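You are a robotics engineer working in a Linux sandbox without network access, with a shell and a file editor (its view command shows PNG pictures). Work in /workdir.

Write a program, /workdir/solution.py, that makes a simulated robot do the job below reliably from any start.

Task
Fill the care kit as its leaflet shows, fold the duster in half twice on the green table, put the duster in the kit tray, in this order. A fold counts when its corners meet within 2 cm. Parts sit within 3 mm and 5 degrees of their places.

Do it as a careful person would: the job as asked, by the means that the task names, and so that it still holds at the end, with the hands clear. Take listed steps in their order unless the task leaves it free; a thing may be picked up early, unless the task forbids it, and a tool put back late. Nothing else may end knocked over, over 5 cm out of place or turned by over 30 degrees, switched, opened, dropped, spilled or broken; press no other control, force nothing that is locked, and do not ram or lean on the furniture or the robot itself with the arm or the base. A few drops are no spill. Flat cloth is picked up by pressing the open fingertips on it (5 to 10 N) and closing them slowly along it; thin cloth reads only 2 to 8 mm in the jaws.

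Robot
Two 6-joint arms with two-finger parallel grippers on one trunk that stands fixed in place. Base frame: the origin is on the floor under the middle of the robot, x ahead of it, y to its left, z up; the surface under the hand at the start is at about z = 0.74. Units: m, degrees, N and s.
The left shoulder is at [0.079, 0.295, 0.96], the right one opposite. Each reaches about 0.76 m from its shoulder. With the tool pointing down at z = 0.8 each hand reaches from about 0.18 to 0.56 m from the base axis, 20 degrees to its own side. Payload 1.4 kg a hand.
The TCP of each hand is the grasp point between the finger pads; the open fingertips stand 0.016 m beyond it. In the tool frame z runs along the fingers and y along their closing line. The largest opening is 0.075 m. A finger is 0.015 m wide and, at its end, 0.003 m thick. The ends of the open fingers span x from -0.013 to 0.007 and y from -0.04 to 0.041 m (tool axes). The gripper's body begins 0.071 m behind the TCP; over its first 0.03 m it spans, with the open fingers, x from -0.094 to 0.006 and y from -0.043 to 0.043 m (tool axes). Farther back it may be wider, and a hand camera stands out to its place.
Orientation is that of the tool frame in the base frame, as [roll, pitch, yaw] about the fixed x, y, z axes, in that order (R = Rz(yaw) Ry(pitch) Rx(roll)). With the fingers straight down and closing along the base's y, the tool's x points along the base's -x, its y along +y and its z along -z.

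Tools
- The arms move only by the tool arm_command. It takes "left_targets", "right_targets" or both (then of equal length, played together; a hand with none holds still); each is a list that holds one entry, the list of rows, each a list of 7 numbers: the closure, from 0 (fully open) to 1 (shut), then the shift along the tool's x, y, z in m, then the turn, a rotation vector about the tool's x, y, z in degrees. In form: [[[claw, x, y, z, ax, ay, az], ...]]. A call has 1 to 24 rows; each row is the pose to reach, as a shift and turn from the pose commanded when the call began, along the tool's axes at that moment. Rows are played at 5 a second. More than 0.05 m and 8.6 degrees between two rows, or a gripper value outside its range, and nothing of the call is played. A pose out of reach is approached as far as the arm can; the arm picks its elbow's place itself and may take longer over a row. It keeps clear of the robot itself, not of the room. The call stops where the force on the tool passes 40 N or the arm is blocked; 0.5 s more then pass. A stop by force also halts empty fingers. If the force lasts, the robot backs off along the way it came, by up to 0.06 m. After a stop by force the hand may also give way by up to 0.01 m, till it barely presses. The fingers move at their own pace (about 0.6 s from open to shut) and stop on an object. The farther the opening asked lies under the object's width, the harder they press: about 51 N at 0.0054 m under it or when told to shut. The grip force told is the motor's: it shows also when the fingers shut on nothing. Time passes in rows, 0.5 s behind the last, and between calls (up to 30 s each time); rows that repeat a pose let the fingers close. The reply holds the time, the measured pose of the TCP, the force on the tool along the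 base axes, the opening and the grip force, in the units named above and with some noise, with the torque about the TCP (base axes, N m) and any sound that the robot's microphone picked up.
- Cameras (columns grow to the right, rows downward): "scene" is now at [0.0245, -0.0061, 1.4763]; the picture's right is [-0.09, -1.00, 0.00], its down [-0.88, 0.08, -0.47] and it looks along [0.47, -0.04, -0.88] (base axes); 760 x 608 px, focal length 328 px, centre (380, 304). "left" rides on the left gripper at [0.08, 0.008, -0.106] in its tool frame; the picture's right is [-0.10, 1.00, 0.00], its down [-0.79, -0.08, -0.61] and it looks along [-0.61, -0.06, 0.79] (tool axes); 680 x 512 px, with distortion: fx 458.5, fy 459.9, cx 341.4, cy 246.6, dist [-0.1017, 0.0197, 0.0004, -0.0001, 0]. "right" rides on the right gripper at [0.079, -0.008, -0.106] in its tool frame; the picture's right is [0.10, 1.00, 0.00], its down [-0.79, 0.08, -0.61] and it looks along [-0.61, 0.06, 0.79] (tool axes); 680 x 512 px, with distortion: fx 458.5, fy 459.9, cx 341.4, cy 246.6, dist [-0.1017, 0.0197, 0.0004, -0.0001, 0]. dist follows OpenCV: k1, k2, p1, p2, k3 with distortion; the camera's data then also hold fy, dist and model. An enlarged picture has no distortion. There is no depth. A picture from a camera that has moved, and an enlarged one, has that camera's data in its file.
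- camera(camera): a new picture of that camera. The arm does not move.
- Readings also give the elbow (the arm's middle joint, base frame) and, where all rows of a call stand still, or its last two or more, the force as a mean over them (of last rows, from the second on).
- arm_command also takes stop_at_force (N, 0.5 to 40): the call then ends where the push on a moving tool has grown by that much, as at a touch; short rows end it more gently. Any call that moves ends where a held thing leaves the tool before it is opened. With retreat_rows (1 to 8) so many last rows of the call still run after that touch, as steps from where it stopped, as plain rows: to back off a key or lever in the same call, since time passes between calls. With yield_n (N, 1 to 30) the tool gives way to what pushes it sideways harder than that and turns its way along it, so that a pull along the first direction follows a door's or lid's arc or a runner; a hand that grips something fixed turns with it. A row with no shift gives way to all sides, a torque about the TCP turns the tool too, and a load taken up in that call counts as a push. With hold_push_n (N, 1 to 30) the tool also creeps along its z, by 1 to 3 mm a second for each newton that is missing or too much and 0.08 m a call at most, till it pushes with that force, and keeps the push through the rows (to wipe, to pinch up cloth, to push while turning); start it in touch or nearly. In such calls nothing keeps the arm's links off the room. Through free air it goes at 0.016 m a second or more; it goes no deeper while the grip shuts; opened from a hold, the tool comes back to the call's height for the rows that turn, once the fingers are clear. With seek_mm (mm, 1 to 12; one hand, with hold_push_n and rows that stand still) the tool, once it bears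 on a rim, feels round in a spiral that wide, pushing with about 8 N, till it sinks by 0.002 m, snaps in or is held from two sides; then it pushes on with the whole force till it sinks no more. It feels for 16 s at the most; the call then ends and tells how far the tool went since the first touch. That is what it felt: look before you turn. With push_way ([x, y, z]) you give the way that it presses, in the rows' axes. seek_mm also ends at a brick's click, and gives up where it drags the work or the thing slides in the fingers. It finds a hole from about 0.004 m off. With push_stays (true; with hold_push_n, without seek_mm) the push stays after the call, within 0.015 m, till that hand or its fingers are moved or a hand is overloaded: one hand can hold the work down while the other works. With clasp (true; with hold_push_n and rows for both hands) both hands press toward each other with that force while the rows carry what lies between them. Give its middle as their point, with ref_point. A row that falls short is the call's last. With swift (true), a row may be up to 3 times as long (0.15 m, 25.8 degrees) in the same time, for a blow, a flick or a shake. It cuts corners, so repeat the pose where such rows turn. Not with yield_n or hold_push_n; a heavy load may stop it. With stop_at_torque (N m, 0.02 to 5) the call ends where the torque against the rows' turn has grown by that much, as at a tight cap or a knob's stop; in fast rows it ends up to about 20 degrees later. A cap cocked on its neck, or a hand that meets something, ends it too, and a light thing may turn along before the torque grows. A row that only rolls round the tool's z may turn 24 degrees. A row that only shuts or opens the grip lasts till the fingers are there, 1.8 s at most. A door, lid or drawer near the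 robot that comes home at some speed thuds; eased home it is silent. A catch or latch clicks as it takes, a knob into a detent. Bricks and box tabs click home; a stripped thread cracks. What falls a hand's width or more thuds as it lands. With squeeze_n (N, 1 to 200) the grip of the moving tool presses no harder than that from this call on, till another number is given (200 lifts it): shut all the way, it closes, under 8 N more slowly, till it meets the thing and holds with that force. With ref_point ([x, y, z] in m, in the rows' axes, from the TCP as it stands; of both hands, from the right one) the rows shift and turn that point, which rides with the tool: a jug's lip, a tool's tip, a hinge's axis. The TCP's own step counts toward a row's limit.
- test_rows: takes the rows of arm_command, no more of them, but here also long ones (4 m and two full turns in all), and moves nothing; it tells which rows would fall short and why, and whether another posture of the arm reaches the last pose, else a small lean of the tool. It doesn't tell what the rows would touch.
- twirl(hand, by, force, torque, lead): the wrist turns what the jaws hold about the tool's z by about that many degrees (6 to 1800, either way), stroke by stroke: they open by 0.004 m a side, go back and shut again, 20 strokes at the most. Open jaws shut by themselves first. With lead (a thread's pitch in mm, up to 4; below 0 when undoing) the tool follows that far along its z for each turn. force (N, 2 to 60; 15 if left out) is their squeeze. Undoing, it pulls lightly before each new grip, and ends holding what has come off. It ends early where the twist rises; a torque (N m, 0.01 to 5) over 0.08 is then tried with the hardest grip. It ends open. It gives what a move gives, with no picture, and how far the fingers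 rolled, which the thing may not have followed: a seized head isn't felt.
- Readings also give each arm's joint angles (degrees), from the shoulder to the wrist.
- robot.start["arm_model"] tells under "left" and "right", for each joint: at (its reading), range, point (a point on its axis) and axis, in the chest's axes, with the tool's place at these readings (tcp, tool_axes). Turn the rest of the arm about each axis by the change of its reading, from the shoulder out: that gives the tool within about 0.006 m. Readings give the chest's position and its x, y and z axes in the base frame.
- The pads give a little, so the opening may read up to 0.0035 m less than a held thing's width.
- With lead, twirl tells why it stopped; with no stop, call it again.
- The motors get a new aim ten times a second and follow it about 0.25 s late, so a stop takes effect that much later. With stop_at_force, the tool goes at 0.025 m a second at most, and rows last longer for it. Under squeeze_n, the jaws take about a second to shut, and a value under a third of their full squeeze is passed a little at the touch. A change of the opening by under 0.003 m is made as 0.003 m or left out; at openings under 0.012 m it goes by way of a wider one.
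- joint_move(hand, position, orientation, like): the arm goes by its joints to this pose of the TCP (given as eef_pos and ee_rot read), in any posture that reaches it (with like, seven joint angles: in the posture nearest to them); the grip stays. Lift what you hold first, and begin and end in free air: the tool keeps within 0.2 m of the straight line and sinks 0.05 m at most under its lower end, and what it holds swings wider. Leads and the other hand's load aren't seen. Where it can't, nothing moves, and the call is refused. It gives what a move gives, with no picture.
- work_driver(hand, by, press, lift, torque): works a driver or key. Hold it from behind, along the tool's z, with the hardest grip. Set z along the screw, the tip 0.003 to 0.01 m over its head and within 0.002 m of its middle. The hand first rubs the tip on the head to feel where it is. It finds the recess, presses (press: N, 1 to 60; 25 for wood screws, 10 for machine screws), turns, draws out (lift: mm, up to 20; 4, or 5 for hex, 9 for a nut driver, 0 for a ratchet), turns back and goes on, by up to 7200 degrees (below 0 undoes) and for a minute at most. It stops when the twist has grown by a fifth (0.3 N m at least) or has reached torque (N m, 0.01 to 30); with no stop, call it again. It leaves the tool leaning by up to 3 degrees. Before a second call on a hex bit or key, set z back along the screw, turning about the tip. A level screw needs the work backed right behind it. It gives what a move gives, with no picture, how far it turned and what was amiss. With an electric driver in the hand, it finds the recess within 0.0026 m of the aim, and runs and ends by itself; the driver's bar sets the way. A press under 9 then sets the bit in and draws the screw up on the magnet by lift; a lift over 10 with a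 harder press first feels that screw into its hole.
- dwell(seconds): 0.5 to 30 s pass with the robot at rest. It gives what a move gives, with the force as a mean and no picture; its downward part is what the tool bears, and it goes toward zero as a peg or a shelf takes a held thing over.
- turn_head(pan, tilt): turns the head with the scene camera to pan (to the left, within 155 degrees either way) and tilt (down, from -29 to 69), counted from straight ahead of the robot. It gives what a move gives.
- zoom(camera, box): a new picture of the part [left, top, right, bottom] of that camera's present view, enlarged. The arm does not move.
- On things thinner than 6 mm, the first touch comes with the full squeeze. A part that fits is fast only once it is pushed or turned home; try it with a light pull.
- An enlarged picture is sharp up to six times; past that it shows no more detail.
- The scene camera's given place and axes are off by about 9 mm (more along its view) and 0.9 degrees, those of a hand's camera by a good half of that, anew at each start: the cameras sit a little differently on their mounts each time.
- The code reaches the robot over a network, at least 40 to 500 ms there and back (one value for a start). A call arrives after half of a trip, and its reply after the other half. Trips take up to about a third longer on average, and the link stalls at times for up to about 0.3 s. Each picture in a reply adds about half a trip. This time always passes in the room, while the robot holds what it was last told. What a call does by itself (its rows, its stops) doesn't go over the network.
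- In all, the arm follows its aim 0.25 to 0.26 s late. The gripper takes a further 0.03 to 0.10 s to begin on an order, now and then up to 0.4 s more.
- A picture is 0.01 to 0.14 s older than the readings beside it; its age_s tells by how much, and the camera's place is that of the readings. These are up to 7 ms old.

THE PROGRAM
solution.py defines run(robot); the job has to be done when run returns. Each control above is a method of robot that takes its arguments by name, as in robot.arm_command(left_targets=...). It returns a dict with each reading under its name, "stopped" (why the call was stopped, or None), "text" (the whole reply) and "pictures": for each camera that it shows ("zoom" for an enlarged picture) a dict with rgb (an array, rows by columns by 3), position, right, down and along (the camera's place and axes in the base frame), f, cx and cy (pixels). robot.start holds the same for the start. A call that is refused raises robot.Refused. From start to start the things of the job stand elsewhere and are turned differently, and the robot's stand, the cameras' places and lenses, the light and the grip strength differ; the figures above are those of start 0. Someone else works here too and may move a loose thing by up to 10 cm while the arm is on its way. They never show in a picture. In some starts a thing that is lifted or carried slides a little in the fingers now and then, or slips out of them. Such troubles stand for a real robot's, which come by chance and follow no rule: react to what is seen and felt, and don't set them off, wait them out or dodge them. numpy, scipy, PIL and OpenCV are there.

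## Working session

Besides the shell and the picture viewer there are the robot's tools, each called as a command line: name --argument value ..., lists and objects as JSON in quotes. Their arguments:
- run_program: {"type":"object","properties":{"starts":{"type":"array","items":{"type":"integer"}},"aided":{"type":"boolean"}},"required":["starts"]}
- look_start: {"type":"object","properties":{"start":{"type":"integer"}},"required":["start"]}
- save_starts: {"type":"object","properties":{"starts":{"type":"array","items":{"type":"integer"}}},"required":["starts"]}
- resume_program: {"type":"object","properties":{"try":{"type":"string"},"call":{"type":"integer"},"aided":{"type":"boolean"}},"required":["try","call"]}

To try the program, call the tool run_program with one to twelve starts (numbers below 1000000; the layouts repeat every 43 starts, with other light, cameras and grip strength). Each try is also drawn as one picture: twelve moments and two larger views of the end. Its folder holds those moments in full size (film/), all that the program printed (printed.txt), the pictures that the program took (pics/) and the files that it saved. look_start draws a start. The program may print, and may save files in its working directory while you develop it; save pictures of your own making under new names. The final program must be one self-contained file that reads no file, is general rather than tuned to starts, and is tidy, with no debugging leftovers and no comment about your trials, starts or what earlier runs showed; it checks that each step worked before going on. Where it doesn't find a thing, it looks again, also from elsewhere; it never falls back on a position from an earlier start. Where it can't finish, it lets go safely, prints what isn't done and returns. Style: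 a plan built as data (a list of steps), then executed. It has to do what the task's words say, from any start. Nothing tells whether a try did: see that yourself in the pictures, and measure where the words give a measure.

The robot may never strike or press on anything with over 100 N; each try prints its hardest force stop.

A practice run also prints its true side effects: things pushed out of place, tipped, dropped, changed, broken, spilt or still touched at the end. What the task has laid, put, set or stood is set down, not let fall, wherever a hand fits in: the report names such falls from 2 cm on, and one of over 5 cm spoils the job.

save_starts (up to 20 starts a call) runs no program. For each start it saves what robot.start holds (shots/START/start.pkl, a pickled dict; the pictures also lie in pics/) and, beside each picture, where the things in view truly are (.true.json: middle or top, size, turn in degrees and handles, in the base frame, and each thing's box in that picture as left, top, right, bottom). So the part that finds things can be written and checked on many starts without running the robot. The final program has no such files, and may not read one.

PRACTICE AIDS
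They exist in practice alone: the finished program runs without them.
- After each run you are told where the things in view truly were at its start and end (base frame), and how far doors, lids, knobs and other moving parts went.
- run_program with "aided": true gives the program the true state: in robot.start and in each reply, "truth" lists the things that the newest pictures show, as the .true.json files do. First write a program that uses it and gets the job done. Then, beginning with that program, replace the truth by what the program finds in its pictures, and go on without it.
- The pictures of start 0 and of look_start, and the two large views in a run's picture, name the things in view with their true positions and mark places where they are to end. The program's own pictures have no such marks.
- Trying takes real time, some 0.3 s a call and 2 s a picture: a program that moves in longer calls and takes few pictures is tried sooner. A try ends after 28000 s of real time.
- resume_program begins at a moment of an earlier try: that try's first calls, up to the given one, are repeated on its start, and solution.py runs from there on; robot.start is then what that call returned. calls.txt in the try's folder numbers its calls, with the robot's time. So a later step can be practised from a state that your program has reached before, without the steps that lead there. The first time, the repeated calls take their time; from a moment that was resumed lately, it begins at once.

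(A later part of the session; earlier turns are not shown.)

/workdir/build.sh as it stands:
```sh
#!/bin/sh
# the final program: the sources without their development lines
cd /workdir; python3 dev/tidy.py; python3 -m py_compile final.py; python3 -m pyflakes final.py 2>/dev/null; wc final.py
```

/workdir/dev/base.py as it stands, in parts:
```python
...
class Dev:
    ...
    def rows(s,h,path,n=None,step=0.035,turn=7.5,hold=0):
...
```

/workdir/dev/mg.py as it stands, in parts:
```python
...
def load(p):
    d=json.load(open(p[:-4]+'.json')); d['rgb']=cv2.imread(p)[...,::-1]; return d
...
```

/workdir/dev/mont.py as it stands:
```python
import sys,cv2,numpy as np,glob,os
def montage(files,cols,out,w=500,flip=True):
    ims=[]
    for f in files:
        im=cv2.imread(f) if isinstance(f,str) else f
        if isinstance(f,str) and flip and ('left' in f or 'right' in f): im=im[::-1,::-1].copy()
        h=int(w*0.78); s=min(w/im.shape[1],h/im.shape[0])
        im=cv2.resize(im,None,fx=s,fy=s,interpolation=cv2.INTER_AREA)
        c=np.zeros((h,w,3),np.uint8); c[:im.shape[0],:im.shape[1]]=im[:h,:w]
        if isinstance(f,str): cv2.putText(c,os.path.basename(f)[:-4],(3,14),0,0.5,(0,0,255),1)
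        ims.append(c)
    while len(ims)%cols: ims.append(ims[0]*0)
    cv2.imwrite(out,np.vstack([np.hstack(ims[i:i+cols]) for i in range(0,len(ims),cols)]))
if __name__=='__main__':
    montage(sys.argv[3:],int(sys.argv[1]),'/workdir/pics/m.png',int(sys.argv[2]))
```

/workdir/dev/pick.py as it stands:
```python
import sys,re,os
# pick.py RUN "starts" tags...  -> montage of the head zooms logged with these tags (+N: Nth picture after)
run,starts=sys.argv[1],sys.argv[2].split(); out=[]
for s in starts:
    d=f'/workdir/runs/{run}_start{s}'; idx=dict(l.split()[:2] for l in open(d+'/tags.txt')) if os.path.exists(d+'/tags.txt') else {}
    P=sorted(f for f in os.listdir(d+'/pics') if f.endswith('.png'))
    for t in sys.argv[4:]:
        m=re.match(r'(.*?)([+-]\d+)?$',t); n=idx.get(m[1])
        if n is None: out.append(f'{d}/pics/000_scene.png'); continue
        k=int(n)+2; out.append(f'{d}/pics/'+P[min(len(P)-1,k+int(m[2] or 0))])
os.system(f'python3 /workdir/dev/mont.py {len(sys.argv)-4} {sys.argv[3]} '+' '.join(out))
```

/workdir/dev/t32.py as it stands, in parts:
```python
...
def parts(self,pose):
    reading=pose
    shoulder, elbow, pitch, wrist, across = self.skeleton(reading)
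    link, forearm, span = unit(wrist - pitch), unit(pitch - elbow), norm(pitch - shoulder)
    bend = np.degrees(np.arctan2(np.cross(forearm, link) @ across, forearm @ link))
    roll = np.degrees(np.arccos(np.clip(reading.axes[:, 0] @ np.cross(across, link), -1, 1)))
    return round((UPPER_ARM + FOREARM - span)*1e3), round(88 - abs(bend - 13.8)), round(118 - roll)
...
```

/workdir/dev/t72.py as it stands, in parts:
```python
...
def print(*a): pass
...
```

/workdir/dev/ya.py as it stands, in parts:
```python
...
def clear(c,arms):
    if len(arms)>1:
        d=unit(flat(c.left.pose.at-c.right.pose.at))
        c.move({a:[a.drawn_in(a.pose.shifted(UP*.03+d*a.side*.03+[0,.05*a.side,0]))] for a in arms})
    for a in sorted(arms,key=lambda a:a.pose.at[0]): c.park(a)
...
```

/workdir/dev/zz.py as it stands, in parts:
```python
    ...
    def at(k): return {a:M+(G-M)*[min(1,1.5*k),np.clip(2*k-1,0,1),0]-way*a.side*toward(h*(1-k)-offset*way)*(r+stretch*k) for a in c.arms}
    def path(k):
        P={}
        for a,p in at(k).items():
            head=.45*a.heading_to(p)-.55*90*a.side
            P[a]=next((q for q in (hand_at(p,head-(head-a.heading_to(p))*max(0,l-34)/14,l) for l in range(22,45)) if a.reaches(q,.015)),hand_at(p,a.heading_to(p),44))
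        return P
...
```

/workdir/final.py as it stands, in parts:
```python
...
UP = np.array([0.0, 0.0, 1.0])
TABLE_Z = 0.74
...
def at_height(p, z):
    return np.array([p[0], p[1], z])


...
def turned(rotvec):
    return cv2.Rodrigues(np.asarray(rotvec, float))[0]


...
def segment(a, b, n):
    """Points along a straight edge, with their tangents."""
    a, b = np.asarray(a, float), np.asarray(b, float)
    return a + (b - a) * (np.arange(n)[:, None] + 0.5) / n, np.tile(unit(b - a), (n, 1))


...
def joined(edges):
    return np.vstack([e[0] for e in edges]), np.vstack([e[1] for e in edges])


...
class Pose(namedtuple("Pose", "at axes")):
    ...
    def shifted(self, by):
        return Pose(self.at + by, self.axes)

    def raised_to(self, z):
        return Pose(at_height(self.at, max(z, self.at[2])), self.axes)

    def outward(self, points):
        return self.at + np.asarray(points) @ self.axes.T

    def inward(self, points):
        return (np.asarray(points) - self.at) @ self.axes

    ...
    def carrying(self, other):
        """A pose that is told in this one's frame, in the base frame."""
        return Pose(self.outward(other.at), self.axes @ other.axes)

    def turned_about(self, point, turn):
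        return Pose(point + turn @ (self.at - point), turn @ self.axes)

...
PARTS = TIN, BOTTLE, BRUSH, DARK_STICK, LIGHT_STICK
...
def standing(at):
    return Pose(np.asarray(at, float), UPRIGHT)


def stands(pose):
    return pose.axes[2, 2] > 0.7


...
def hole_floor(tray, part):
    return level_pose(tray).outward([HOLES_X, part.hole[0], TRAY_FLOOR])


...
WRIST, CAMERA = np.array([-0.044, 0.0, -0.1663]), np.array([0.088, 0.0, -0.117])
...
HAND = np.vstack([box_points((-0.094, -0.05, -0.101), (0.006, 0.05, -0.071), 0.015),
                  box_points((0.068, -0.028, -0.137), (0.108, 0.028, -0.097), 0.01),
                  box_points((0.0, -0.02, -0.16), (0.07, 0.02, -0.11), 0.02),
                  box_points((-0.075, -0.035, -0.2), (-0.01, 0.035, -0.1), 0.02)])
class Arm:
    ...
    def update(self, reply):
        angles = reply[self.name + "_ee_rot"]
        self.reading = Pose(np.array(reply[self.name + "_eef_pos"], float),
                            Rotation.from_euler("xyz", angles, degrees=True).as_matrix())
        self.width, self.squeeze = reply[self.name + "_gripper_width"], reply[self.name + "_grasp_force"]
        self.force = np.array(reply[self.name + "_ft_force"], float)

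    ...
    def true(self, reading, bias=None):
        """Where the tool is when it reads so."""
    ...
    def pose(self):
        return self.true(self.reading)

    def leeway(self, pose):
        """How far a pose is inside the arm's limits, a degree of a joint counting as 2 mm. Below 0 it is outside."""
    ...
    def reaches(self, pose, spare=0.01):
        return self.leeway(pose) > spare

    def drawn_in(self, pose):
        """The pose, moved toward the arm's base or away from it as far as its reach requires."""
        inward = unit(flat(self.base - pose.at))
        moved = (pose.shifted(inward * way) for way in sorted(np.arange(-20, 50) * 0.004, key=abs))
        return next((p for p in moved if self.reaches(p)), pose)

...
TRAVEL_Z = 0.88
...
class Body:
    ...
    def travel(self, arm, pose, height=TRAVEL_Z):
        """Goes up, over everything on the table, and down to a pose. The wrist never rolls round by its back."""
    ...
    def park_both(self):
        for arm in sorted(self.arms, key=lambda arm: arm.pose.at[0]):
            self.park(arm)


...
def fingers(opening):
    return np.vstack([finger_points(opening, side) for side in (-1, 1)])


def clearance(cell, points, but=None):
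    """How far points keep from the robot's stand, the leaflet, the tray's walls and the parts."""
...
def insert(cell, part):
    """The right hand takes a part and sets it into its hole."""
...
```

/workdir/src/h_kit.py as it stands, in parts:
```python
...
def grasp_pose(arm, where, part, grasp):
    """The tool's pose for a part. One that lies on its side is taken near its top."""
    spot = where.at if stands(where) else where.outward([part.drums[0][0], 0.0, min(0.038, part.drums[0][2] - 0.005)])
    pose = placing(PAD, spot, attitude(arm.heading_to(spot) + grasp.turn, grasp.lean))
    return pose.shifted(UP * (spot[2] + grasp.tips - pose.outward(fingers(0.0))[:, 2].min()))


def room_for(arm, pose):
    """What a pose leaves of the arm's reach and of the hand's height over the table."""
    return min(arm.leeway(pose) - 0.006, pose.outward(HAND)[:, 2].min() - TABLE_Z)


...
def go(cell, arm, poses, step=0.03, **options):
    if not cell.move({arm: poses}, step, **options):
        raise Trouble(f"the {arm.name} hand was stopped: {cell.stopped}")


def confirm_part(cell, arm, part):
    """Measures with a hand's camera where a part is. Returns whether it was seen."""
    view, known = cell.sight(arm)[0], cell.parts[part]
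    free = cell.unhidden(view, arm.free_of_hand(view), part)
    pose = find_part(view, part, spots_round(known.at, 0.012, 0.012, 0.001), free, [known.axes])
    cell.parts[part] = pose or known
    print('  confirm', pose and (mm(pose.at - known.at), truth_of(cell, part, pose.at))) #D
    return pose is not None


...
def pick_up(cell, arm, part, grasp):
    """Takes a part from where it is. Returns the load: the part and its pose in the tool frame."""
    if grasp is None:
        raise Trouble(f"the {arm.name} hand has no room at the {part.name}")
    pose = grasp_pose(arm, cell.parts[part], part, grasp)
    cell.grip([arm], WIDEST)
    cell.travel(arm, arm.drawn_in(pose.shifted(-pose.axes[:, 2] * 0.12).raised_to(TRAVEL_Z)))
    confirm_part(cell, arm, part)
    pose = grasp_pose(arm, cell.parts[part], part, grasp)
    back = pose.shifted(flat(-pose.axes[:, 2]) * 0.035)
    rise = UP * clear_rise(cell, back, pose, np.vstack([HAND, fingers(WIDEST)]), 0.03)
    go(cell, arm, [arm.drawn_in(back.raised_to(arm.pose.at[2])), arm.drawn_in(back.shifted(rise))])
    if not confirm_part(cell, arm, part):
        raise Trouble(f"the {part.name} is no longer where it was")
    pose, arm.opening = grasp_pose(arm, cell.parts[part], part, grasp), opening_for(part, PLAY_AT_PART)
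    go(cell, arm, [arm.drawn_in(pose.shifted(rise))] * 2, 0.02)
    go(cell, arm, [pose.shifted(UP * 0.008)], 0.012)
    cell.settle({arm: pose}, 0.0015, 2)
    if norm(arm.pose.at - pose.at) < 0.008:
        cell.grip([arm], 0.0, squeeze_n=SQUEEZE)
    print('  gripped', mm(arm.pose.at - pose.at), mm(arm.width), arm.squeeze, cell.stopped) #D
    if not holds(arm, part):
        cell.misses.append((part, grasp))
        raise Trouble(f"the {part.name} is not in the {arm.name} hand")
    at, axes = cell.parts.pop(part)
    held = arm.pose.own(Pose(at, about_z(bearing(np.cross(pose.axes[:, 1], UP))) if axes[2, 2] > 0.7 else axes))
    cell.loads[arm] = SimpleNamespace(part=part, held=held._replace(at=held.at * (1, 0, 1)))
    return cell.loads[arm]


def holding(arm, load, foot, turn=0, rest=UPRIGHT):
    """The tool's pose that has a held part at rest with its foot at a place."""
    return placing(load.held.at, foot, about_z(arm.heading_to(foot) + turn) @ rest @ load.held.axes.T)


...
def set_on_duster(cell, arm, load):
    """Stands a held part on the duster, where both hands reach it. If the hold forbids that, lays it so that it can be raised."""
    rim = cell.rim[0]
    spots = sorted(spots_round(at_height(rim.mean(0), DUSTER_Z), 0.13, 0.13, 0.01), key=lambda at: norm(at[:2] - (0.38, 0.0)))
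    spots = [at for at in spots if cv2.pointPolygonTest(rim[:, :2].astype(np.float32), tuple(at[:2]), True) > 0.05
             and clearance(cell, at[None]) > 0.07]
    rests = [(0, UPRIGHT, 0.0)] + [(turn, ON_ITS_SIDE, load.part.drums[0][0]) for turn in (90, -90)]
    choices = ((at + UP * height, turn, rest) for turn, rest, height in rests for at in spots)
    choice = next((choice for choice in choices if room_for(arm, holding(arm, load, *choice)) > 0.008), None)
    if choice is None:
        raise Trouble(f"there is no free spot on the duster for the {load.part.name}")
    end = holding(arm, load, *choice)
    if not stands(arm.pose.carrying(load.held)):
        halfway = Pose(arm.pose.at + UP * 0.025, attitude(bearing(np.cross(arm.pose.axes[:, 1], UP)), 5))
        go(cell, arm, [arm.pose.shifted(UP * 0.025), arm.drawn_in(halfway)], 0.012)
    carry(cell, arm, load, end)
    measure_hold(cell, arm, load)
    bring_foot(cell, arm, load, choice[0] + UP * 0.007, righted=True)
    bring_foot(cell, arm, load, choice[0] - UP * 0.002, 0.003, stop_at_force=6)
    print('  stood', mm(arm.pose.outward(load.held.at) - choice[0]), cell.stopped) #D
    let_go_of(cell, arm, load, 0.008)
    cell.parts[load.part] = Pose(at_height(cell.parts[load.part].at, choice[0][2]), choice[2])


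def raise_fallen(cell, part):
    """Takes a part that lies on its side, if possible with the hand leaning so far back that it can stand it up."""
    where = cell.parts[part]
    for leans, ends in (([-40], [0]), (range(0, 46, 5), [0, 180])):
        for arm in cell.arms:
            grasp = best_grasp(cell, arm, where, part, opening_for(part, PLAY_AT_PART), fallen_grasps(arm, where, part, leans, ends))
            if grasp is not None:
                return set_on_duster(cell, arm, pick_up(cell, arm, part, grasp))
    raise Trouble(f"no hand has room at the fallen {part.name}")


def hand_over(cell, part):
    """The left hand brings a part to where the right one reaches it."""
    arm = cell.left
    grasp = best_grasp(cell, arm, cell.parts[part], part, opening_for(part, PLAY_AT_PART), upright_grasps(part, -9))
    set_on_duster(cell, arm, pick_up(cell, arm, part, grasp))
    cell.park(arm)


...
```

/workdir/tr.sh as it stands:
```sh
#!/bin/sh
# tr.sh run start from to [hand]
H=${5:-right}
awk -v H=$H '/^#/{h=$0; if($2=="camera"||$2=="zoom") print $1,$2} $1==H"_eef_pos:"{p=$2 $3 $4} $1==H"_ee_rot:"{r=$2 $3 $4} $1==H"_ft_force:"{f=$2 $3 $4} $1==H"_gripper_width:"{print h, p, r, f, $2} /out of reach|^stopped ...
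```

run_program --starts '[0,10,14,22,28,9]' --aided true

```text
start 0: the program ran to its end; ended at 263 s after 221 calls; force stops 0; side effects: none; picture: runs/126_start0/film.png
truly, at the start (base frame, m): polish tin middle [0.356, 0.335, 0.755], turned 120.0 degrees; oil bottle middle [0.445, 0.283, 0.779], turned 68.0 degrees; buffing brush middle [0.637, 0.288, 0.759], turned 42.0 degrees; filler stick middle [0.701, 0.227, 0.765], turned -64.0 degrees; filler stick middle [0.264, 0.264, 0.765], turned -78.0 degrees; duster middle [0.423, 0.032, 0.74], its own corners [[0.253, 0.196, 0.741], [0.262, -0.128, 0.741], [0.585, -0.125, 0.741], [0.576, 0.198, 0.741]], 100% lying open; green table top [0.535, -0.02, 0.74], turned -90.0 degrees; kit tray top [0.389, -0.286, 0.745], turned -90.0 degrees; kit tray middle [0.43, -0.286, 0.753], turned -90.0 degrees
truly, at the end (base frame, m): polish tin middle [0.356, 0.335, 0.755], turned 120.0 degrees; oil bottle middle [0.445, 0.283, 0.779], turned 68.0 degrees; buffing brush middle [0.637, 0.288, 0.759], turned 42.0 degrees; filler stick middle [0.701, 0.227, 0.765], turned -64.0 degrees; filler stick middle [0.264, 0.264, 0.765], turned -78.0 degrees; duster middle [0.382, -0.279, 0.75], its own corners [[0.457, -0.211, 0.748], [0.457, -0.199, 0.746], [0.463, -0.208, 0.747], [0.461, -0.214, 0.748]], 26% lying open; green table top [0.535, -0.02, 0.74], turned -90.0 degrees; kit tray top [0.389, -0.286, 0.745], turned -90.0 degrees

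start 10: the program ran to its end; ended at 267 s after 206 calls; force stops 0; side effects: none; picture: runs/126_start10/film.png
truly, at the start (base frame, m): polish tin middle [0.428, 0.342, 0.755], turned -80.0 degrees; oil bottle middle [0.648, 0.422, 0.779], turned -50.0 degrees; buffing brush middle [0.514, 0.308, 0.759], turned -131.0 degrees; filler stick middle [0.561, 0.388, 0.765], turned 73.0 degrees; filler stick middle [0.338, 0.396, 0.765], turned 82.0 degrees; duster middle [0.489, 0.084, 0.74], its own corners [[0.312, 0.242, 0.741], [0.333, -0.081, 0.741], [0.655, -0.067, 0.741], [0.635, 0.256, 0.741]], 100% lying open; green table top [0.585, 0.03, 0.74], turned -90.0 degrees; kit tray top [0.439, -0.236, 0.745], turned -90.0 degrees; kit tray middle [0.48, -0.236, 0.753], turned -90.0 degrees
truly, at the end (base frame, m): polish tin middle [0.428, 0.342, 0.755], turned -80.0 degrees; oil bottle middle [0.648, 0.422, 0.779], turned -50.0 degrees; buffing brush middle [0.514, 0.308, 0.759], turned -131.0 degrees; filler stick middle [0.561, 0.388, 0.765], turned 73.0 degrees; filler stick middle [0.338, 0.396, 0.765], turned 82.0 degrees; duster middle [0.429, -0.236, 0.75], its own corners [[0.504, -0.166, 0.751], [0.505, -0.16, 0.746], [0.511, -0.164, 0.746], [0.505, -0.165, 0.749]], 26% lying open; green table top [0.585, 0.03, 0.74], turned -90.0 degrees; kit tray top [0.439, -0.236, 0.745], turned -90.0 degrees

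start 14: the program ran to its end; ended at 333 s after 271 calls; force stops 0; side effects: none; picture: runs/126_start14/film.png
truly, at the start (base frame, m): polish tin middle [0.423, 0.418, 0.755], turned 28.0 degrees; oil bottle middle [0.679, 0.383, 0.779], turned -144.0 degrees; buffing brush middle [0.544, 0.39, 0.759], turned 39.0 degrees; filler stick middle [0.738, 0.304, 0.765], turned 170.0 degrees; filler stick middle [0.523, 0.318, 0.765], turned 159.0 degrees; duster middle [0.537, 0.109, 0.74], its own corners [[0.358, 0.264, 0.741], [0.383, -0.058, 0.741], [0.705, -0.04, 0.741], [0.68, 0.282, 0.741]], 100% lying open; green table top [0.635, 0.03, 0.74], turned -90.0 degrees; kit tray top [0.489, -0.236, 0.745], turned -90.0 degrees; kit tray middle [0.53, -0.236, 0.753], turned -90.0 degrees
truly, at the end (base frame, m): polish tin middle [0.423, 0.418, 0.755], turned 28.0 degrees; oil bottle middle [0.679, 0.383, 0.779], turned -144.0 degrees; buffing brush middle [0.544, 0.39, 0.759], turned 39.0 degrees; filler stick middle [0.738, 0.304, 0.765], turned 170.0 degrees; filler stick middle [0.523, 0.318, 0.765], turned 159.0 degrees; duster middle [0.484, -0.224, 0.749], its own corners [[0.557, -0.155, 0.759], [0.547, -0.135, 0.747], [0.556, -0.147, 0.746], [0.552, -0.156, 0.756]], 27% lying open; green table top [0.635, 0.03, 0.74], turned -90.0 degrees; kit tray top [0.489, -0.236, 0.745], turned -90.0 degrees

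start 22: the program ran to its end; ended at 251 s after 204 calls; force stops 0; side effects: none; picture: runs/126_start22/film.png
truly, at the start (base frame, m): polish tin middle [0.339, 0.359, 0.755], turned -154.0 degrees; oil bottle middle [0.567, 0.349, 0.779], turned 108.0 degrees; buffing brush middle [0.57, 0.228, 0.759], turned -84.0 degrees; filler stick middle [0.458, 0.405, 0.765], turned 178.0 degrees; filler stick middle [0.417, 0.304, 0.765], turned 162.0 degrees; duster middle [0.378, 0.077, 0.74], its own corners [[0.201, 0.235, 0.741], [0.221, -0.088, 0.741], [0.544, -0.074, 0.741], [0.524, 0.248, 0.741]], 100% lying open; green table top [0.485, 0.03, 0.74], turned -90.0 degrees; kit tray top [0.339, -0.236, 0.745], turned -90.0 degrees; kit tray middle [0.38, -0.236, 0.753], turned -90.0 degrees; care kit leaflet middle [0.682, -0.091, 0.873], turned -87.0 degrees
truly, at the end (base frame, m): polish tin middle [0.339, 0.359, 0.755], turned -154.0 degrees; oil bottle middle [0.567, 0.349, 0.779], turned 108.0 degrees; buffing brush middle [0.57, 0.228, 0.759], turned -84.0 degrees; filler stick middle [0.458, 0.405, 0.765], turned 178.0 degrees; filler stick middle [0.417, 0.304, 0.765], turned 162.0 degrees; duster middle [0.329, -0.232, 0.75], its own corners [[0.405, -0.16, 0.749], [0.4, -0.154, 0.746], [0.403, -0.156, 0.746], [0.404, -0.16, 0.748]], 25% lying open; green table top [0.485, 0.03, 0.74], turned -90.0 degrees; kit tray top [0.339, -0.236, 0.745], turned -90.0 degrees

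start 28: the program ran to its end; ended at 269 s after 220 calls; force stops 1, the hardest at 40 N; side effects: none; picture: runs/126_start28/film.png
truly, at the start (base frame, m): polish tin middle [0.632, 0.287, 0.755], turned 166.0 degrees; oil bottle middle [0.336, 0.251, 0.779], turned -75.0 degrees; buffing brush middle [0.282, 0.401, 0.759], turned -177.0 degrees; filler stick middle [0.551, 0.331, 0.765], turned 133.0 degrees; filler stick middle [0.334, 0.373, 0.765], turned -18.0 degrees; duster middle [0.435, 0.049, 0.74], its own corners [[0.238, 0.181, 0.741], [0.303, -0.136, 0.741], [0.621, -0.077, 0.741], [0.556, 0.239, 0.741]], 100% lying open; green table top [0.535, -0.02, 0.74], turned -90.0 degrees; kit tray top [0.389, -0.286, 0.745], turned -90.0 degrees; kit tray middle [0.43, -0.286, 0.753], turned -90.0 degrees
truly, at the end (base frame, m): polish tin middle [0.632, 0.287, 0.755], turned 166.0 degrees; oil bottle middle [0.336, 0.251, 0.779], turned -75.0 degrees; buffing brush middle [0.282, 0.401, 0.759], turned -177.0 degrees; filler stick middle [0.551, 0.331, 0.765], turned 133.0 degrees; filler stick middle [0.334, 0.373, 0.765], turned -18.0 degrees; duster middle [0.377, -0.283, 0.751], its own corners [[0.453, -0.211, 0.748], [0.446, -0.203, 0.746], [0.452, -0.206, 0.746], [0.454, -0.212, 0.748]], 25% lying open; green table top [0.535, -0.02, 0.74], turned -90.0 degrees; kit tray top [0.389, -0.286, 0.745], turned -90.0 degrees

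start 9: the program ran to its end; ended at 298 s after 220 calls; force stops 0; side effects: none; picture: runs/126_start9/film.png
truly, at the start (base frame, m): polish tin middle [0.685, 0.394, 0.755], turned -11.0 degrees; oil bottle middle [0.376, 0.381, 0.779], turned -39.0 degrees; buffing brush middle [0.436, 0.351, 0.759], turned -90.0 degrees; filler stick middle [0.611, 0.43, 0.765], turned 170.0 degrees; filler stick middle [0.433, 0.45, 0.765], turned 130.0 degrees; duster middle [0.51, 0.149, 0.74], its own corners [[0.331, 0.304, 0.741], [0.356, -0.019, 0.741], [0.679, 0.001, 0.741], [0.653, 0.323, 0.741]], 100% lying open; green table top [0.585, 0.08, 0.74], turned -90.0 degrees; kit tray top [0.439, -0.186, 0.745], turned -90.0 degrees; kit tray middle [0.48, -0.186, 0.753], turned -90.0 degrees
truly, at the end (base frame, m): polish tin middle [0.685, 0.394, 0.755], turned -11.0 degrees; oil bottle middle [0.376, 0.381, 0.779], turned -39.0 degrees; buffing brush middle [0.436, 0.351, 0.759], turned -90.0 degrees; filler stick middle [0.611, 0.43, 0.765], turned 170.0 degrees; filler stick middle [0.433, 0.45, 0.765], turned 130.0 degrees; duster middle [0.437, -0.175, 0.749], its own corners [[0.52, -0.108, 0.75], [0.512, -0.091, 0.746], [0.515, -0.103, 0.747], [0.517, -0.112, 0.748]], 26% lying open; green table top [0.585, 0.08, 0.74], turned -90.0 degrees; kit tray top [0.439, -0.186, 0.745], turned -90.0 degrees
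```

```bash
cd /workdir && for f in runs/126_*/log.txt; do echo "== $f $(grep -h '^V ' $f)"; grep -hE "FOLD2 top|nipped|TRAY top|margin|drawnS|even[0-9]|   tip|Trouble|FAILED|tight" $f | cut -c1-170; done; python3 dev/pick.py 126 "0 10 14 22 28 9" 260 side TRAY pinned0 drawn0 even0 even1
```

```text
== runs/126_start0/log.txt V {'pre': 0.003, 'ok': 0.009, 'force': 4}
  FOLD2 top 30 S 10.8 [[6,-4,-2],[9,-4,-1],[9,-6,0]]
  nipped top 32 S 13.3 [[-1,12,-3],[2,13,-2],[3,9,-2]]
  TRAY top 35 S 18.4 [[-2,17,-3],[3,7,-3],[1,-1,-1]]
   margin 19.5
  drawnS0 top 34 S 17.6 [[-5,15,-3],[1,6,-2],[-1,-2,-1]]
   tip [0,4,-1] 10.5 3
  even0 top 34 S 16.4 [[-3,12,-4],[2,2,-3],[0,-4,-2]]
   margin 15.0
  drawnS1 top 33 S 18.7 [[-4,18,-3],[2,9,-2],[-1,2,-1]]
   tip [-1,2,-1] 11.2 2
  even1 top 33 S 15.7 [[0,12,-2],[6,3,-1],[4,-3,0]]
   margin 11.5
FAILED even out the duster's corners
== runs/126_start10/log.txt V {'pre': 0.003, 'ok': 0.009, 'force': 4}
  FOLD2 top 25 S 17.5 [[10,-9,-10],[12,-9,-9],[7,-8,-6]]
  nipped top 35 S 9.1 [[3,7,-4],[5,7,-3],[0,8,-1]]
  TRAY top 37 S 10.6 [[0,8,-7],[5,4,-7],[-1,3,-3]]
   margin 11.0
  drawnS0 top 37 S 7.3 [[0,7,-2],[5,3,-1],[-1,2,-1]]
   tip [0,2,-2] 10.7 3
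  even0 top 37 S 8.8 [[1,6,-5],[7,2,-5],[1,1,-2]]
   margin 7.5
== runs/126_start14/log.txt V {'pre': 0.003, 'ok': 0.009, 'force': 7}
  FOLD2 top 26 S 9.5 [[3,0,-4],[9,1,-3],[5,-7,-2]]
  nipped top 34 S 34.7 [[-14,31,-7],[-9,31,-6],[-13,13,-5]]
Trouble on the way to put the duster in the kit tray: the fingers did not catch all layers of the duster.
  nipped top 38 S 39.8 [[-14,37,-4],[-9,36,-4],[-11,11,-2]]
  TRAY top 37 S 39.1 [[-6,38,-7],[0,33,-7],[-7,6,-5]]
   margin 40.5
  drawnS0 top 27 S 20.7 [[-12,16,-4],[-1,5,-1],[-6,1,9]]
   tip [-1,8,-4] 12.4 6
  even0 top 26 S 29.9 [[-13,26,-7],[-2,21,-6],[-6,2,0]]
   margin 24.0
  drawnS1 top 25 S 24.1 [[-10,17,-13],[-3,-6,-12],[-6,0,-2]]
   tip [0,4,-4] 11.2 4
  even1 top 25 S 25.4 [[-10,20,-12],[-1,8,-13],[-5,-1,-3]]
   margin 23.0
FAILED even out the duster's corners
== runs/126_start22/log.txt V {'pre': 0.003, 'ok': 0.009, 'force': 7}
  FOLD2 top 25 S 8.6 [[2,-4,-2],[5,-4,-1],[5,-7,0]]
  nipped top 35 S 14.6 [[-6,13,-3],[-4,13,-2],[-3,10,-1]]
  TRAY top 35 S 14.2 [[-7,12,-3],[-4,9,-3],[-5,5,-1]]
   margin 18.0
  drawnS0 top 31 S 12.4 [[-8,9,-3],[-4,6,-1],[-5,3,-1]]
   tip [-1,4,-1] 12.2 7
  even0 top 31 S 8.4 [[-5,6,-3],[-2,4,-3],[-1,0,-1]]
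   margin 7.0
== runs/126_start28/log.txt V {'pre': 0.003, 'ok': 0.009, 'force': 10}
  FOLD2 top 26 S 11.7 [[1,-2,-3],[4,-3,-2],[6,-10,-1]]
  nipped top 32 S 15.4 [[-3,15,-2],[0,15,-1],[1,7,0]]
  TRAY top 38 S 19.5 [[-9,17,-3],[-5,13,-3],[-4,6,-1]]
   margin 20.5
  drawnS0 top 36 S 12.1 [[-7,9,-4],[-3,5,-2],[-2,-1,-2]]
   tip [-1,3,-3] 13.1 10
  even0 top 36 S 12.4 [[-7,9,-3],[-2,5,-3],[0,-1,-1]]
   margin 11.5
  drawnS1 top 35 S 11.0 [[-7,8,-3],[-2,4,-1],[-1,0,-1]]
   tip [-1,0,-3] 13.4 10
  even1 top 35 S 12.2 [[-7,8,-2],[-1,5,-2],[1,-1,0]]
   margin 12.0
FAILED even out the duster's corners
== runs/126_start9/log.txt V {'pre': 0.003, 'ok': 0.009, 'force': 10}
  FOLD2 top 22 S 8.7 [[2,-2,-4],[6,-3,-4],[5,-7,-1]]
  nipped top 29 S 18.3 [[-8,16,-4],[-4,14,-4],[-2,5,-1]]
  TRAY top 34 S 26.1 [[-7,25,-3],[-5,12,-2],[-4,2,-1]]
   margin 26.0
  drawnS0 top 34 S 23.4 [[-7,20,-2],[-5,7,-2],[-3,-3,-1]]
   tip [-2,2,-3] 12.1 8
  even0 top 34 S 22.4 [[-7,18,-3],[-5,5,-2],[-3,-4,-1]]
   margin 18.5
  drawnS1 top 25 S 20.4 [[-7,17,-2],[-5,4,-2],[-3,-3,-1]]
   tip [-2,0,-3] 12.9 8
  even1 top 25 S 21.7 [[-8,17,-4],[-5,5,-3],[-3,-4,-2]]
   margin 17.5
FAILED even out the duster's corners
```

View /workdir/pics/m.png

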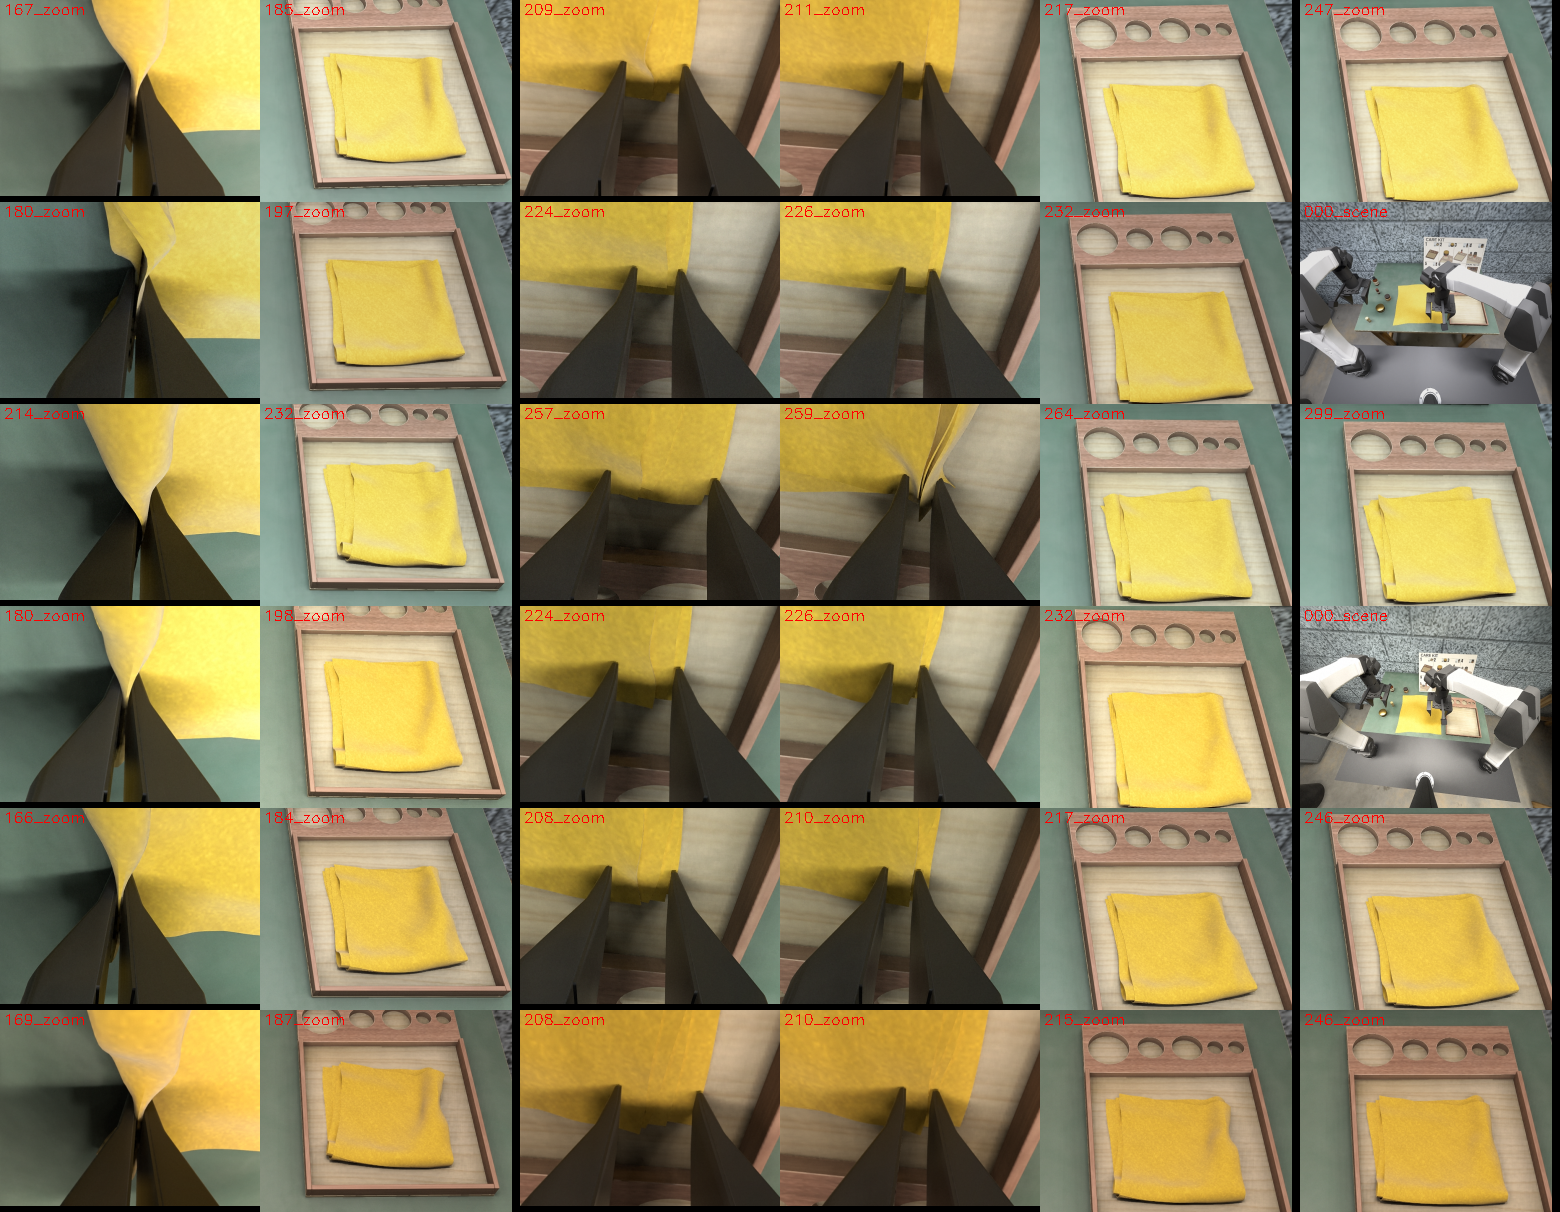

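```bash
cd /workdir
grep -n -B12 -A3 "^stopped.*force\|passe" runs/126_start28/replies.txt | grep -E "^[0-9]+.#|stopped|ft_force|eef_pos" | head -20; grep -c . runs/126_start28/replies.txt; grep -n "stopped" runs/126_start28/replies.txt | cut -c1-200; cat runs/126_start28/log.txt | cut -c1-150 | head -40
```

```text
2686-right_ft_force: [0.1, 0.0, 1.3]
2697:stopped in row 1 (right hand): the force on the tool passed its limit at 40 N (the readings are from after the stop); the commanded pose is now the measured one
2698-#173 arm_command {'right_targets': 1}
2700-left_eef_pos: [0.1244, 0.5787, 0.9796]
3457
2697:stopped in row 1 (right hand): the force on the tool passed its limit at 40 N (the readings are from after the stop); the commanded pose is now the measured one
2931:stopped in row 3 (right hand): the held thing left the tool; the commanded pose is now the measured one
3382:stopped in row 3 (right hand): the held thing left the tool; the commanded pose is now the measured one
V {'pre': 0.003, 'ok': 0.009, 'force': 10}
   shape 1 0.5 [11,167] 0.93
   shape 1 1 [11,6] 0.93
   bare 0.0
   bore 8 [[-1.0, 1.0, 7.0], [1.0, 1.0, 8.0]]
   pinch [('[2,-1,1]', 1.9, 60, 2), ('[1,1,0]', 1.7, 60, 2)]
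   shape 1 0.5 [9,3] 0.91
STEP fold the duster in half 36
fold1 GAPS [-4,-5] [1,-6] angle -89 sides [322,156,329,157] box 332x165 fill 0.91 at 420,18
   strip [-20,16,0] -90
   shape 1 0.5 [9,3] 0.9
   bare 0.018
   strip [7,-4,0] -5
STEP turn the duster for its second fold 56
turned GAPS [2,-4] [5,1] angle -4 sides [161,319,160,325] box 168x328 fill 0.91 at 442,1
   shape 0.5 0.5 [167,6] 0.91
   shape 1 0.5 [5,6] 0.91
   bare 0.01
   edge left [-2,-2,1] corner [-1,-2,0]
   edge right [-1,0,1] corner [-1,-2,0]
   bore 7 [[-1.0, 1.0, 11.0], [-1.0, -2.0, 9.0]]
   pinch [('[14,-1,1]', 2.8, 60, 6), ('[14,-1,-1]', 3.4, 25, 7)]
  pinched far [2,1] moved [-12,-2]
   left behind left 0.0 [36,-2,24]
   left behind right 0.0 [35,-4,22]
  held [[-1,14,-1],[-1,8,3]] far [2,1]
   far edge points 23
  regrip [1.8, 1.7] held [[1,14,13],[1,7,11]] beside 13.3 far [[56,12,1],[59,13,2]]
   far edge points 23
  look [[58,-1,1],[61,-1,2]] seen [[61,-4,1]] skew -4.3
  relaid [[6,14,40],[25,13,1],[28,13,2],[6,6,38]] tip [1,0,28] tilt -21
   shape 0.5 0.5 [2,-4] 0.93
STEP fold the duster in half again 116
  FOLD2 top 26 S 11.7 [[1,-2,-3],[4,-3,-2],[6,-10,-1]]
   shape 0.5 0.5 [3,-5] 0.93
   in tray [-81,190] [91,381]
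   shape 0.5 0.5 [3,-5] 0.93
   bare 0.0
   bore 12 [[3.0, 1.0, 10.0]]
   pinch [('[-2,-1,-3]', 3.0, 60, 10)]
```

```bash
cd /workdir && cat > dev/mock.py <<'E'
import sys,glob,json,pickle,builtins
import numpy as np
src=open('/workdir/final.py').read(); G={}; exec(compile(src,'final.py','exec'),G); globals().update(G)
START=pickle.load(open('/workdir/shots/0/start.pkl','rb'))
CALS=[pickle.load(open(f,'rb')) for f in sorted(glob.glob('/workdir/dev/cal/*.pkl'))]
class R: start=START; Refused=Exception
def truth(s):
    T={}
    for cam in ('scene','left','right'):
        for t in json.load(open(f'/workdir/shots/{s}/pics/000_{cam}.true.json'))['things']:
            k=t['name']+('T' if 'top' in t else '')
            if k=='filler stick': k+=str(t['centre'])
            T[k]=t
    return T
class Mock(Cell):
    def play(s,rows,limp=False,**o):
        for arm,steps in rows.items():
            for reading,opening in steps[::2]+steps[-1:]:
                arm.reading,arm.opening=reading,opening; p=arm.pose; l=arm.leeway(p)
                arm.width=2*s.loads[arm].part.drums[0][0] if arm in s.loads else opening
                if l<s.worst.get('lee',(1,))[0]: s.worst['lee']=(round(l,3),s.stage)
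                c=min(clearance(s,p.outward(np.vstack([HAND,fingers(arm.width)])),s.cur) ,p.outward(HAND)[:,2].min()-TABLE_Z)
                if c<s.worst.get('clr',(1,))[0]: s.worst['clr']=(round(c,3),s.stage)
        return True
def seen_angle(arm,at):
    v=arm.pose.inward(at)-np.array([.08,0,-.106]); return np.degrees(np.arctan2(v[0],v[2]))+37.6
def confirm(cell,arm,part):
    p=cell.parts[part]; a=[seen_angle(arm,p.outward(UP*z)) for z in (0,part.drums[-1][2])]
    cell.looks.append(round(max(a))); return True
def letgo(cell,arm,load,play):
    cell.rests.append(stands(arm.pose.carrying(load.held))); LG(cell,arm,load,play)
LG=G['let_go_of']
G.update(confirm_part=confirm,holds=lambda a,p:True,measure_hold=lambda *a:np.zeros(3),let_go_of=letgo)
def make(s,k):
    T=truth(s); c=Mock(R); c.worst={}; c.cur=None; c.stage=''
    c.table=np.r_[T['green tableT']['top'][:2],0]; c.tray=np.r_[c.table[:2]+(-.105,-.266),0]
    for a,(b,d,o) in zip(c.arms,CALS[k%len(CALS)]['arms']): a.bias=b
    if 'duster' not in T: return None,None
    K=np.array(T['duster']['own_corners']); c.rim=joined([segment(K[i],K[(i+1)%4],40) for i in range(4)])
    f=sorted(glob.glob(f'/workdir/shots/{s}/pics/000_scene.png'))[0]
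    c.leaflet=c.table[1]+LEAF
    sticks=[t for n,t in T.items() if n.startswith('filler')]
    for part,t in zip(PARTS,[T.get('polish tin'),T.get('oil bottle'),T.get('buffing brush')]+sticks):
        if t: c.parts[part]=standing(at_height(t['centre'],TABLE_Z))
    c.park_both(); c.worst={}
    return c,T
LEAF=.06
def job(s,k=0):
    c,T=make(s,k+s); out=[]
    if c is None: return [f'{s} no duster']
    for part in PARTS:
        if part not in c.parts: continue
        c.cur=part; c.stage=part.name; c.looks=[]; c.rests=[]; c.worst={}; at=c.parts[part].at; msg=''
        try: G['seat'](c,part)
        except Trouble as t: msg=str(t); c.loads.clear()
        c.park_both(); c.parts[part]=standing(hole_floor(c.tray,part))
        if msg or max(c.looks,default=0)>25 or not all(c.rests) or c.worst['lee'][0]<.003 or c.worst['clr'][0]<-.001:
            out.append(f"{s} {part.name} {at[:2].round(2)} looks {c.looks} rests {[int(r) for r in c.rests]} lee {c.worst['lee'][0]} clr {c.worst['clr'][0]} {msg}")
    return out
if __name__=='__main__':
    from multiprocessing import Pool
    S=[int(a) for a in sys.argv[1:]] or range(43)
    with Pool(6) as p:
        for o in p.map(job,S):
            for l in o: print(l)
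E
python3 - <<'E'
import pickle,glob
for f in sorted(glob.glob('/workdir/runs/11[02]_*/kit.pkl')):
    try:
        import sys; sys.path.insert(0,'/workdir')
        S=pickle.load(open(f,'rb')); print(f,round(S['rest']['leaflet']-S['rest']['table'][1],3))
    except Exception as e: print(f,e)
E
nproc; time python3 dev/mock.py 5 13 42
```

```text
/workdir/runs/110_start48/kit.pkl Ran out of input
/workdir/runs/110_start54/kit.pkl Ran out of input
/workdir/runs/110_start70/kit.pkl Ran out of input
/workdir/runs/110_start85/kit.pkl Ran out of input
/workdir/runs/112_start102/kit.pkl 0.07
/workdir/runs/112_start113/kit.pkl 0.049
/workdir/runs/112_start128/kit.pkl 0.064
/workdir/runs/112_start87/kit.pkl 0.046
/workdir/runs/112_start91/kit.pkl 0.046
/workdir/runs/112_start97/kit.pkl 0.031
2
5 light filler stick [0.72 0.09] looks [33, 52, 24, 18] rests [1, 1] lee 0.011 clr 0.01 
13 polish tin [0.69 0.24] looks [26, 17, 22, 14] rests [1, 1] lee 0.011 clr 0.018 
13 buffing brush [0.73 0.37] looks [31, 19, 25, 16] rests [0, 1] lee -0.148 clr -0.133 
13 light filler stick [0.47 0.43] looks [22, 14, 26, 22] rests [1, 1] lee 0.013 clr 0.009 
42 dark filler stick [0.39 0.38] looks [22, 14, 27, 23] rests [1, 1] lee 0.01 clr 0.012 
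42 light filler stick [0.76 0.37] looks [33, 25, 35, 26] rests [0, 1] lee -0.169 clr -0.135 
real	0m43.514s
user	1m11.628s
sys	0m3.562s
```

```bash
cd /workdir && ./tr.sh 126 28 160 182 right; ./tr.sh 126 9 160 185 right | head -30
```

```text
#160 zoom
#161 zoom
#162 zoom
#163 {right: 1} [0.1282,-0.5449,0.9866] [-178.7,-1.2,105.3] [0.4,-1.2,0.8] 0.0286
#164 {right: 13, swift: True} [0.4336,-0.2211,0.8239] [-177.4,2.1,-180.0] [1.8,0.6,1.3] 0.0286
#165 {right: 3} [0.4384,-0.2249,0.7917] [-177.1,2.4,179.7] [-0.1,0.2,2.3] 0.0286
#166 zoom
#167 {right: 3} [0.4382,-0.225,0.771] [-177.2,2.4,179.9] [-1.1,-0.1,0.4] 0.0286
#168 {right: 1} [0.438,-0.2248,0.77] [-177.2,2.2,-180.0] [-3.7,-0.2,0.6] 0.0286
#169 {right: 1} [0.4383,-0.2244,0.768] [-177.2,2.3,-180.0] [-3.2,-1.3,1.4] 0.0286
#170 {right: 1} [0.4386,-0.2246,0.7667] [-177.2,2.3,-180.0] [-1.9,0.5,0.7] 0.0286
#171 {right: 1} [0.4389,-0.2248,0.7647] [-177.2,2.3,-180.0] [-1.1,-0.1,0.7] 0.0286
#172 {right: 1} [0.4386,-0.2243,0.7639] [-177.2,2.4,-179.9] [0.1,0.0,1.3] 0.0286
     stopped in row 1 (right hand): the force on the tool passed its limit at 40 N (the readings are from after the
#173 {right: 1} [0.4387,-0.2246,0.7637] [-177.2,2.4,-180.0] [1.3,0.9,1.3] 0.0286
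#174 {right: 1} [0.4385,-0.2242,0.7635] [-177.2,2.4,-179.9] [-1.0,-0.5,2.6] 0.0286
#175 {right: 1} [0.4385,-0.2242,0.7629] [-177.2,2.4,-179.9] [-0.6,0.3,3.8] 0.0286
#176 {right: 1} [0.4383,-0.2239,0.7626] [-177.2,2.3,-179.9] [-0.7,0.5,6.9] 0.0286
#177 {right: 1} [0.4383,-0.2239,0.7626] [-177.2,2.3,-179.9] [-0.1,-0.9,6.4] 0.0286
#178 {right: 1} [0.438,-0.2237,0.7622] [-177.2,2.3,-179.9] [0.8,0.1,7.9] 0.0286
#179 {right: 1} [0.438,-0.2237,0.7621] [-177.2,2.3,-179.9] [-0.4,0.2,8.2] 0.0286
#180 {right: 1} [0.438,-0.2247,0.762] [-177.2,2.2,-179.9] [-2.3,-1.0,9.1] 0.0286
#181 zoom
#182 {right: 5} [0.4373,-0.2207,0.7622] [-176.4,2.1,-179.5] [0.6,-1.1,10.0] 0.0131
#160 zoom
#161 zoom
#162 camera
#163 zoom
#164 zoom
#165 zoom
#166 {right: 1} [0.1072,-0.5687,0.9845] [-179.5,1.7,105.1] [0.1,-0.3,-0.6] 0.0342
#167 {right: 13, swift: True} [0.4914,-0.1139,0.8277] [-179.5,4.8,179.7] [1.5,0.4,0.5] 0.0342
#168 {right: 3} [0.4967,-0.1156,0.7946] [-179.3,5.3,179.3] [-1.5,-0.1,1.7] 0.0342
#169 zoom
#170 {right: 3} [0.4967,-0.1171,0.7707] [-179.3,5.3,179.2] [0.1,0.2,1.0] 0.0342
#171 {right: 1} [0.4966,-0.1167,0.7686] [-179.3,5.3,179.2] [-0.1,-0.6,0.7] 0.0342
#172 {right: 1} [0.4969,-0.1174,0.7668] [-179.3,5.1,179.2] [-4.7,-2.1,1.0] 0.0342
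#173 {right: 1} [0.4969,-0.1172,0.7655] [-179.3,5.2,179.2] [2.1,1.3,0.3] 0.0342
#174 {right: 1} [0.4969,-0.1172,0.7644] [-179.3,5.2,179.2] [-4.0,-1.8,3.0] 0.0341
#175 {right: 1} [0.497,-0.1178,0.764] [-179.3,5.1,179.1] [-3.3,-0.4,5.8] 0.0341
#176 {right: 1} [0.497,-0.1177,0.7641] [-179.3,5.1,179.1] [-2.1,-0.2,5.2] 0.0341
#177 {right: 1} [0.4968,-0.1174,0.7637] [-179.2,5.1,179.2] [-3.9,-0.7,6.4] 0.0342
#178 {right: 1} [0.4968,-0.1174,0.7637] [-179.2,5.1,179.2] [-3.9,-0.6,6.3] 0.0342
#179 {right: 1} [0.4968,-0.1174,0.7636] [-179.2,5.1,179.2] [-3.6,-2.6,6.3] 0.0342
#180 {right: 1} [0.4967,-0.1175,0.7633] [-179.2,5.1,179.2] [-2.4,-1.2,8.6] 0.0342
#181 zoom
#182 {right: 7} [0.495,-0.114,0.7634] [-177.6,4.6,179.9] [-4.4,-3.9,8.1] 0.0121
#183 zoom
#184 zoom
#185 {right: 5} [0.4973,-0.1095,0.7906] [-178.6,5.2,179.3] [0.4,0.0,-1.3] 0.0119
```

```bash
cd /workdir && grep -n "#D" src/h_kit.py | cut -c1-160; python3 - <<'E'
p='src/h_kit.py'
s=open(p).read()
def rep(a,b):
    global s
    assert a in s,a
    s=s.replace(a,b)
rep("min(0.038, part.drums[0][2] - 0.005)","min(0.038, part.drums[0][2])")
rep("(([-40], [0]),","(([-42], [0]),")
rep('''def confirm_part(''','''def with_view(arm, pose, at):
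    """The pose, leaning so much less that the hand's camera sees a point."""
    for less in range(0, 50, 5):
        looking = arm.drawn_in(pose.turned_about(pose.at, turned(pose.axes[:, 1] * np.radians(less))))
        down, _, ahead = looking.inward(at) - CAMERA
        if down < -0.22 * ahead:
            break
    return looking


def confirm_part(''')
rep("cell.travel(arm, arm.drawn_in(pose.shifted(-pose.axes[:, 2] * 0.12).raised_to(TRAVEL_Z)))",
    "cell.travel(arm, with_view(arm, pose.shifted(-pose.axes[:, 2] * 0.12).raised_to(TRAVEL_Z), cell.parts[part].at))")
rep("go(cell, arm, [arm.drawn_in(back.raised_to(arm.pose.at[2])), arm.drawn_in(back.shifted(rise))])",
    "looking = with_view(arm, back.shifted(rise), cell.parts[part].at)\n    go(cell, arm, [arm.drawn_in(looking.raised_to(arm.pose.at[2])), looking])")
rep('''    choice = next((choice for choice in choices if room_for(arm, holding(arm, load, *choice)) > 0.008), None)
''','''    choice = next((choice for choice in choices if possible(holding(arm, load, *choice))), None)
''')
rep('''raised."""
    rim = cell.rim[0]
''','''raised."""
    def possible(pose):
        return arm.reaches(pose, 0.014) and room_for(arm, pose) > -0.005

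    rim = cell.rim[0]
''')
rep('''        hand_over(cell, part)
    insert(cell, part)''','''        hand_over(cell, part)
    if stands(cell.parts[part]):
        insert(cell, part)''')
open(p,'w').write(s)
E
./build.sh; time python3 dev/mock.py 5 13 42 31
```

```text
50:    print('  grasp', arm.name, part.name, grasp, mm(worth(grasp))) #D
85:    print('  confirm', pose and (mm(pose.at - known.at), truth_of(cell, part, pose.at))) #D
113:    print('  gripped', mm(arm.pose.at - pose.at), mm(arm.width), arm.squeeze, cell.stopped) #D
142:    print('  carried', mm(rise[2]), mm(arm.width)) #D
161:    print('  rough', mm(x[:3]), np.degrees(x[4]).round()) #D
163:    print('  hold', mm(x[:3]), np.degrees(x[3:]).round(1), round(share, 2)) #D
173:    print('  foot', truth_of(cell, load.part, (seen or arm.pose).outward(load.held.at))) #D
216:    print('  stood', mm(arm.pose.outward(load.held.at) - choice[0]), cell.stopped) #D
264:            print('  over', mm(foot() - rim)) #D
268:        print('  down', mm(foot() - rim), arm.force, cell.stopped) #D
271:            print('  seek', mm(foot() - rim), arm.force, cell.stopped) #D
 1889 11276 92725 final.py
13 polish tin [0.69 0.24] looks [26, 17, 22, 14] rests [1, 1] lee 0.011 clr 0.018 
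31 buffing brush [0.72 0.15] looks [24, 19, 26, 17] rests [1, 1] lee 0.013 clr 0.01 
31 dark filler stick [0.43 0.2 ] looks [22, 14, 26, 21] rests [1, 1] lee 0.019 clr 0.012 
31 light filler stick [0.49 0.17] looks [22, 14, 26, 21] rests [1, 1] lee 0.011 clr 0.009 
real	0m38.459s
user	1m7.364s
sys	0m2.586s
```

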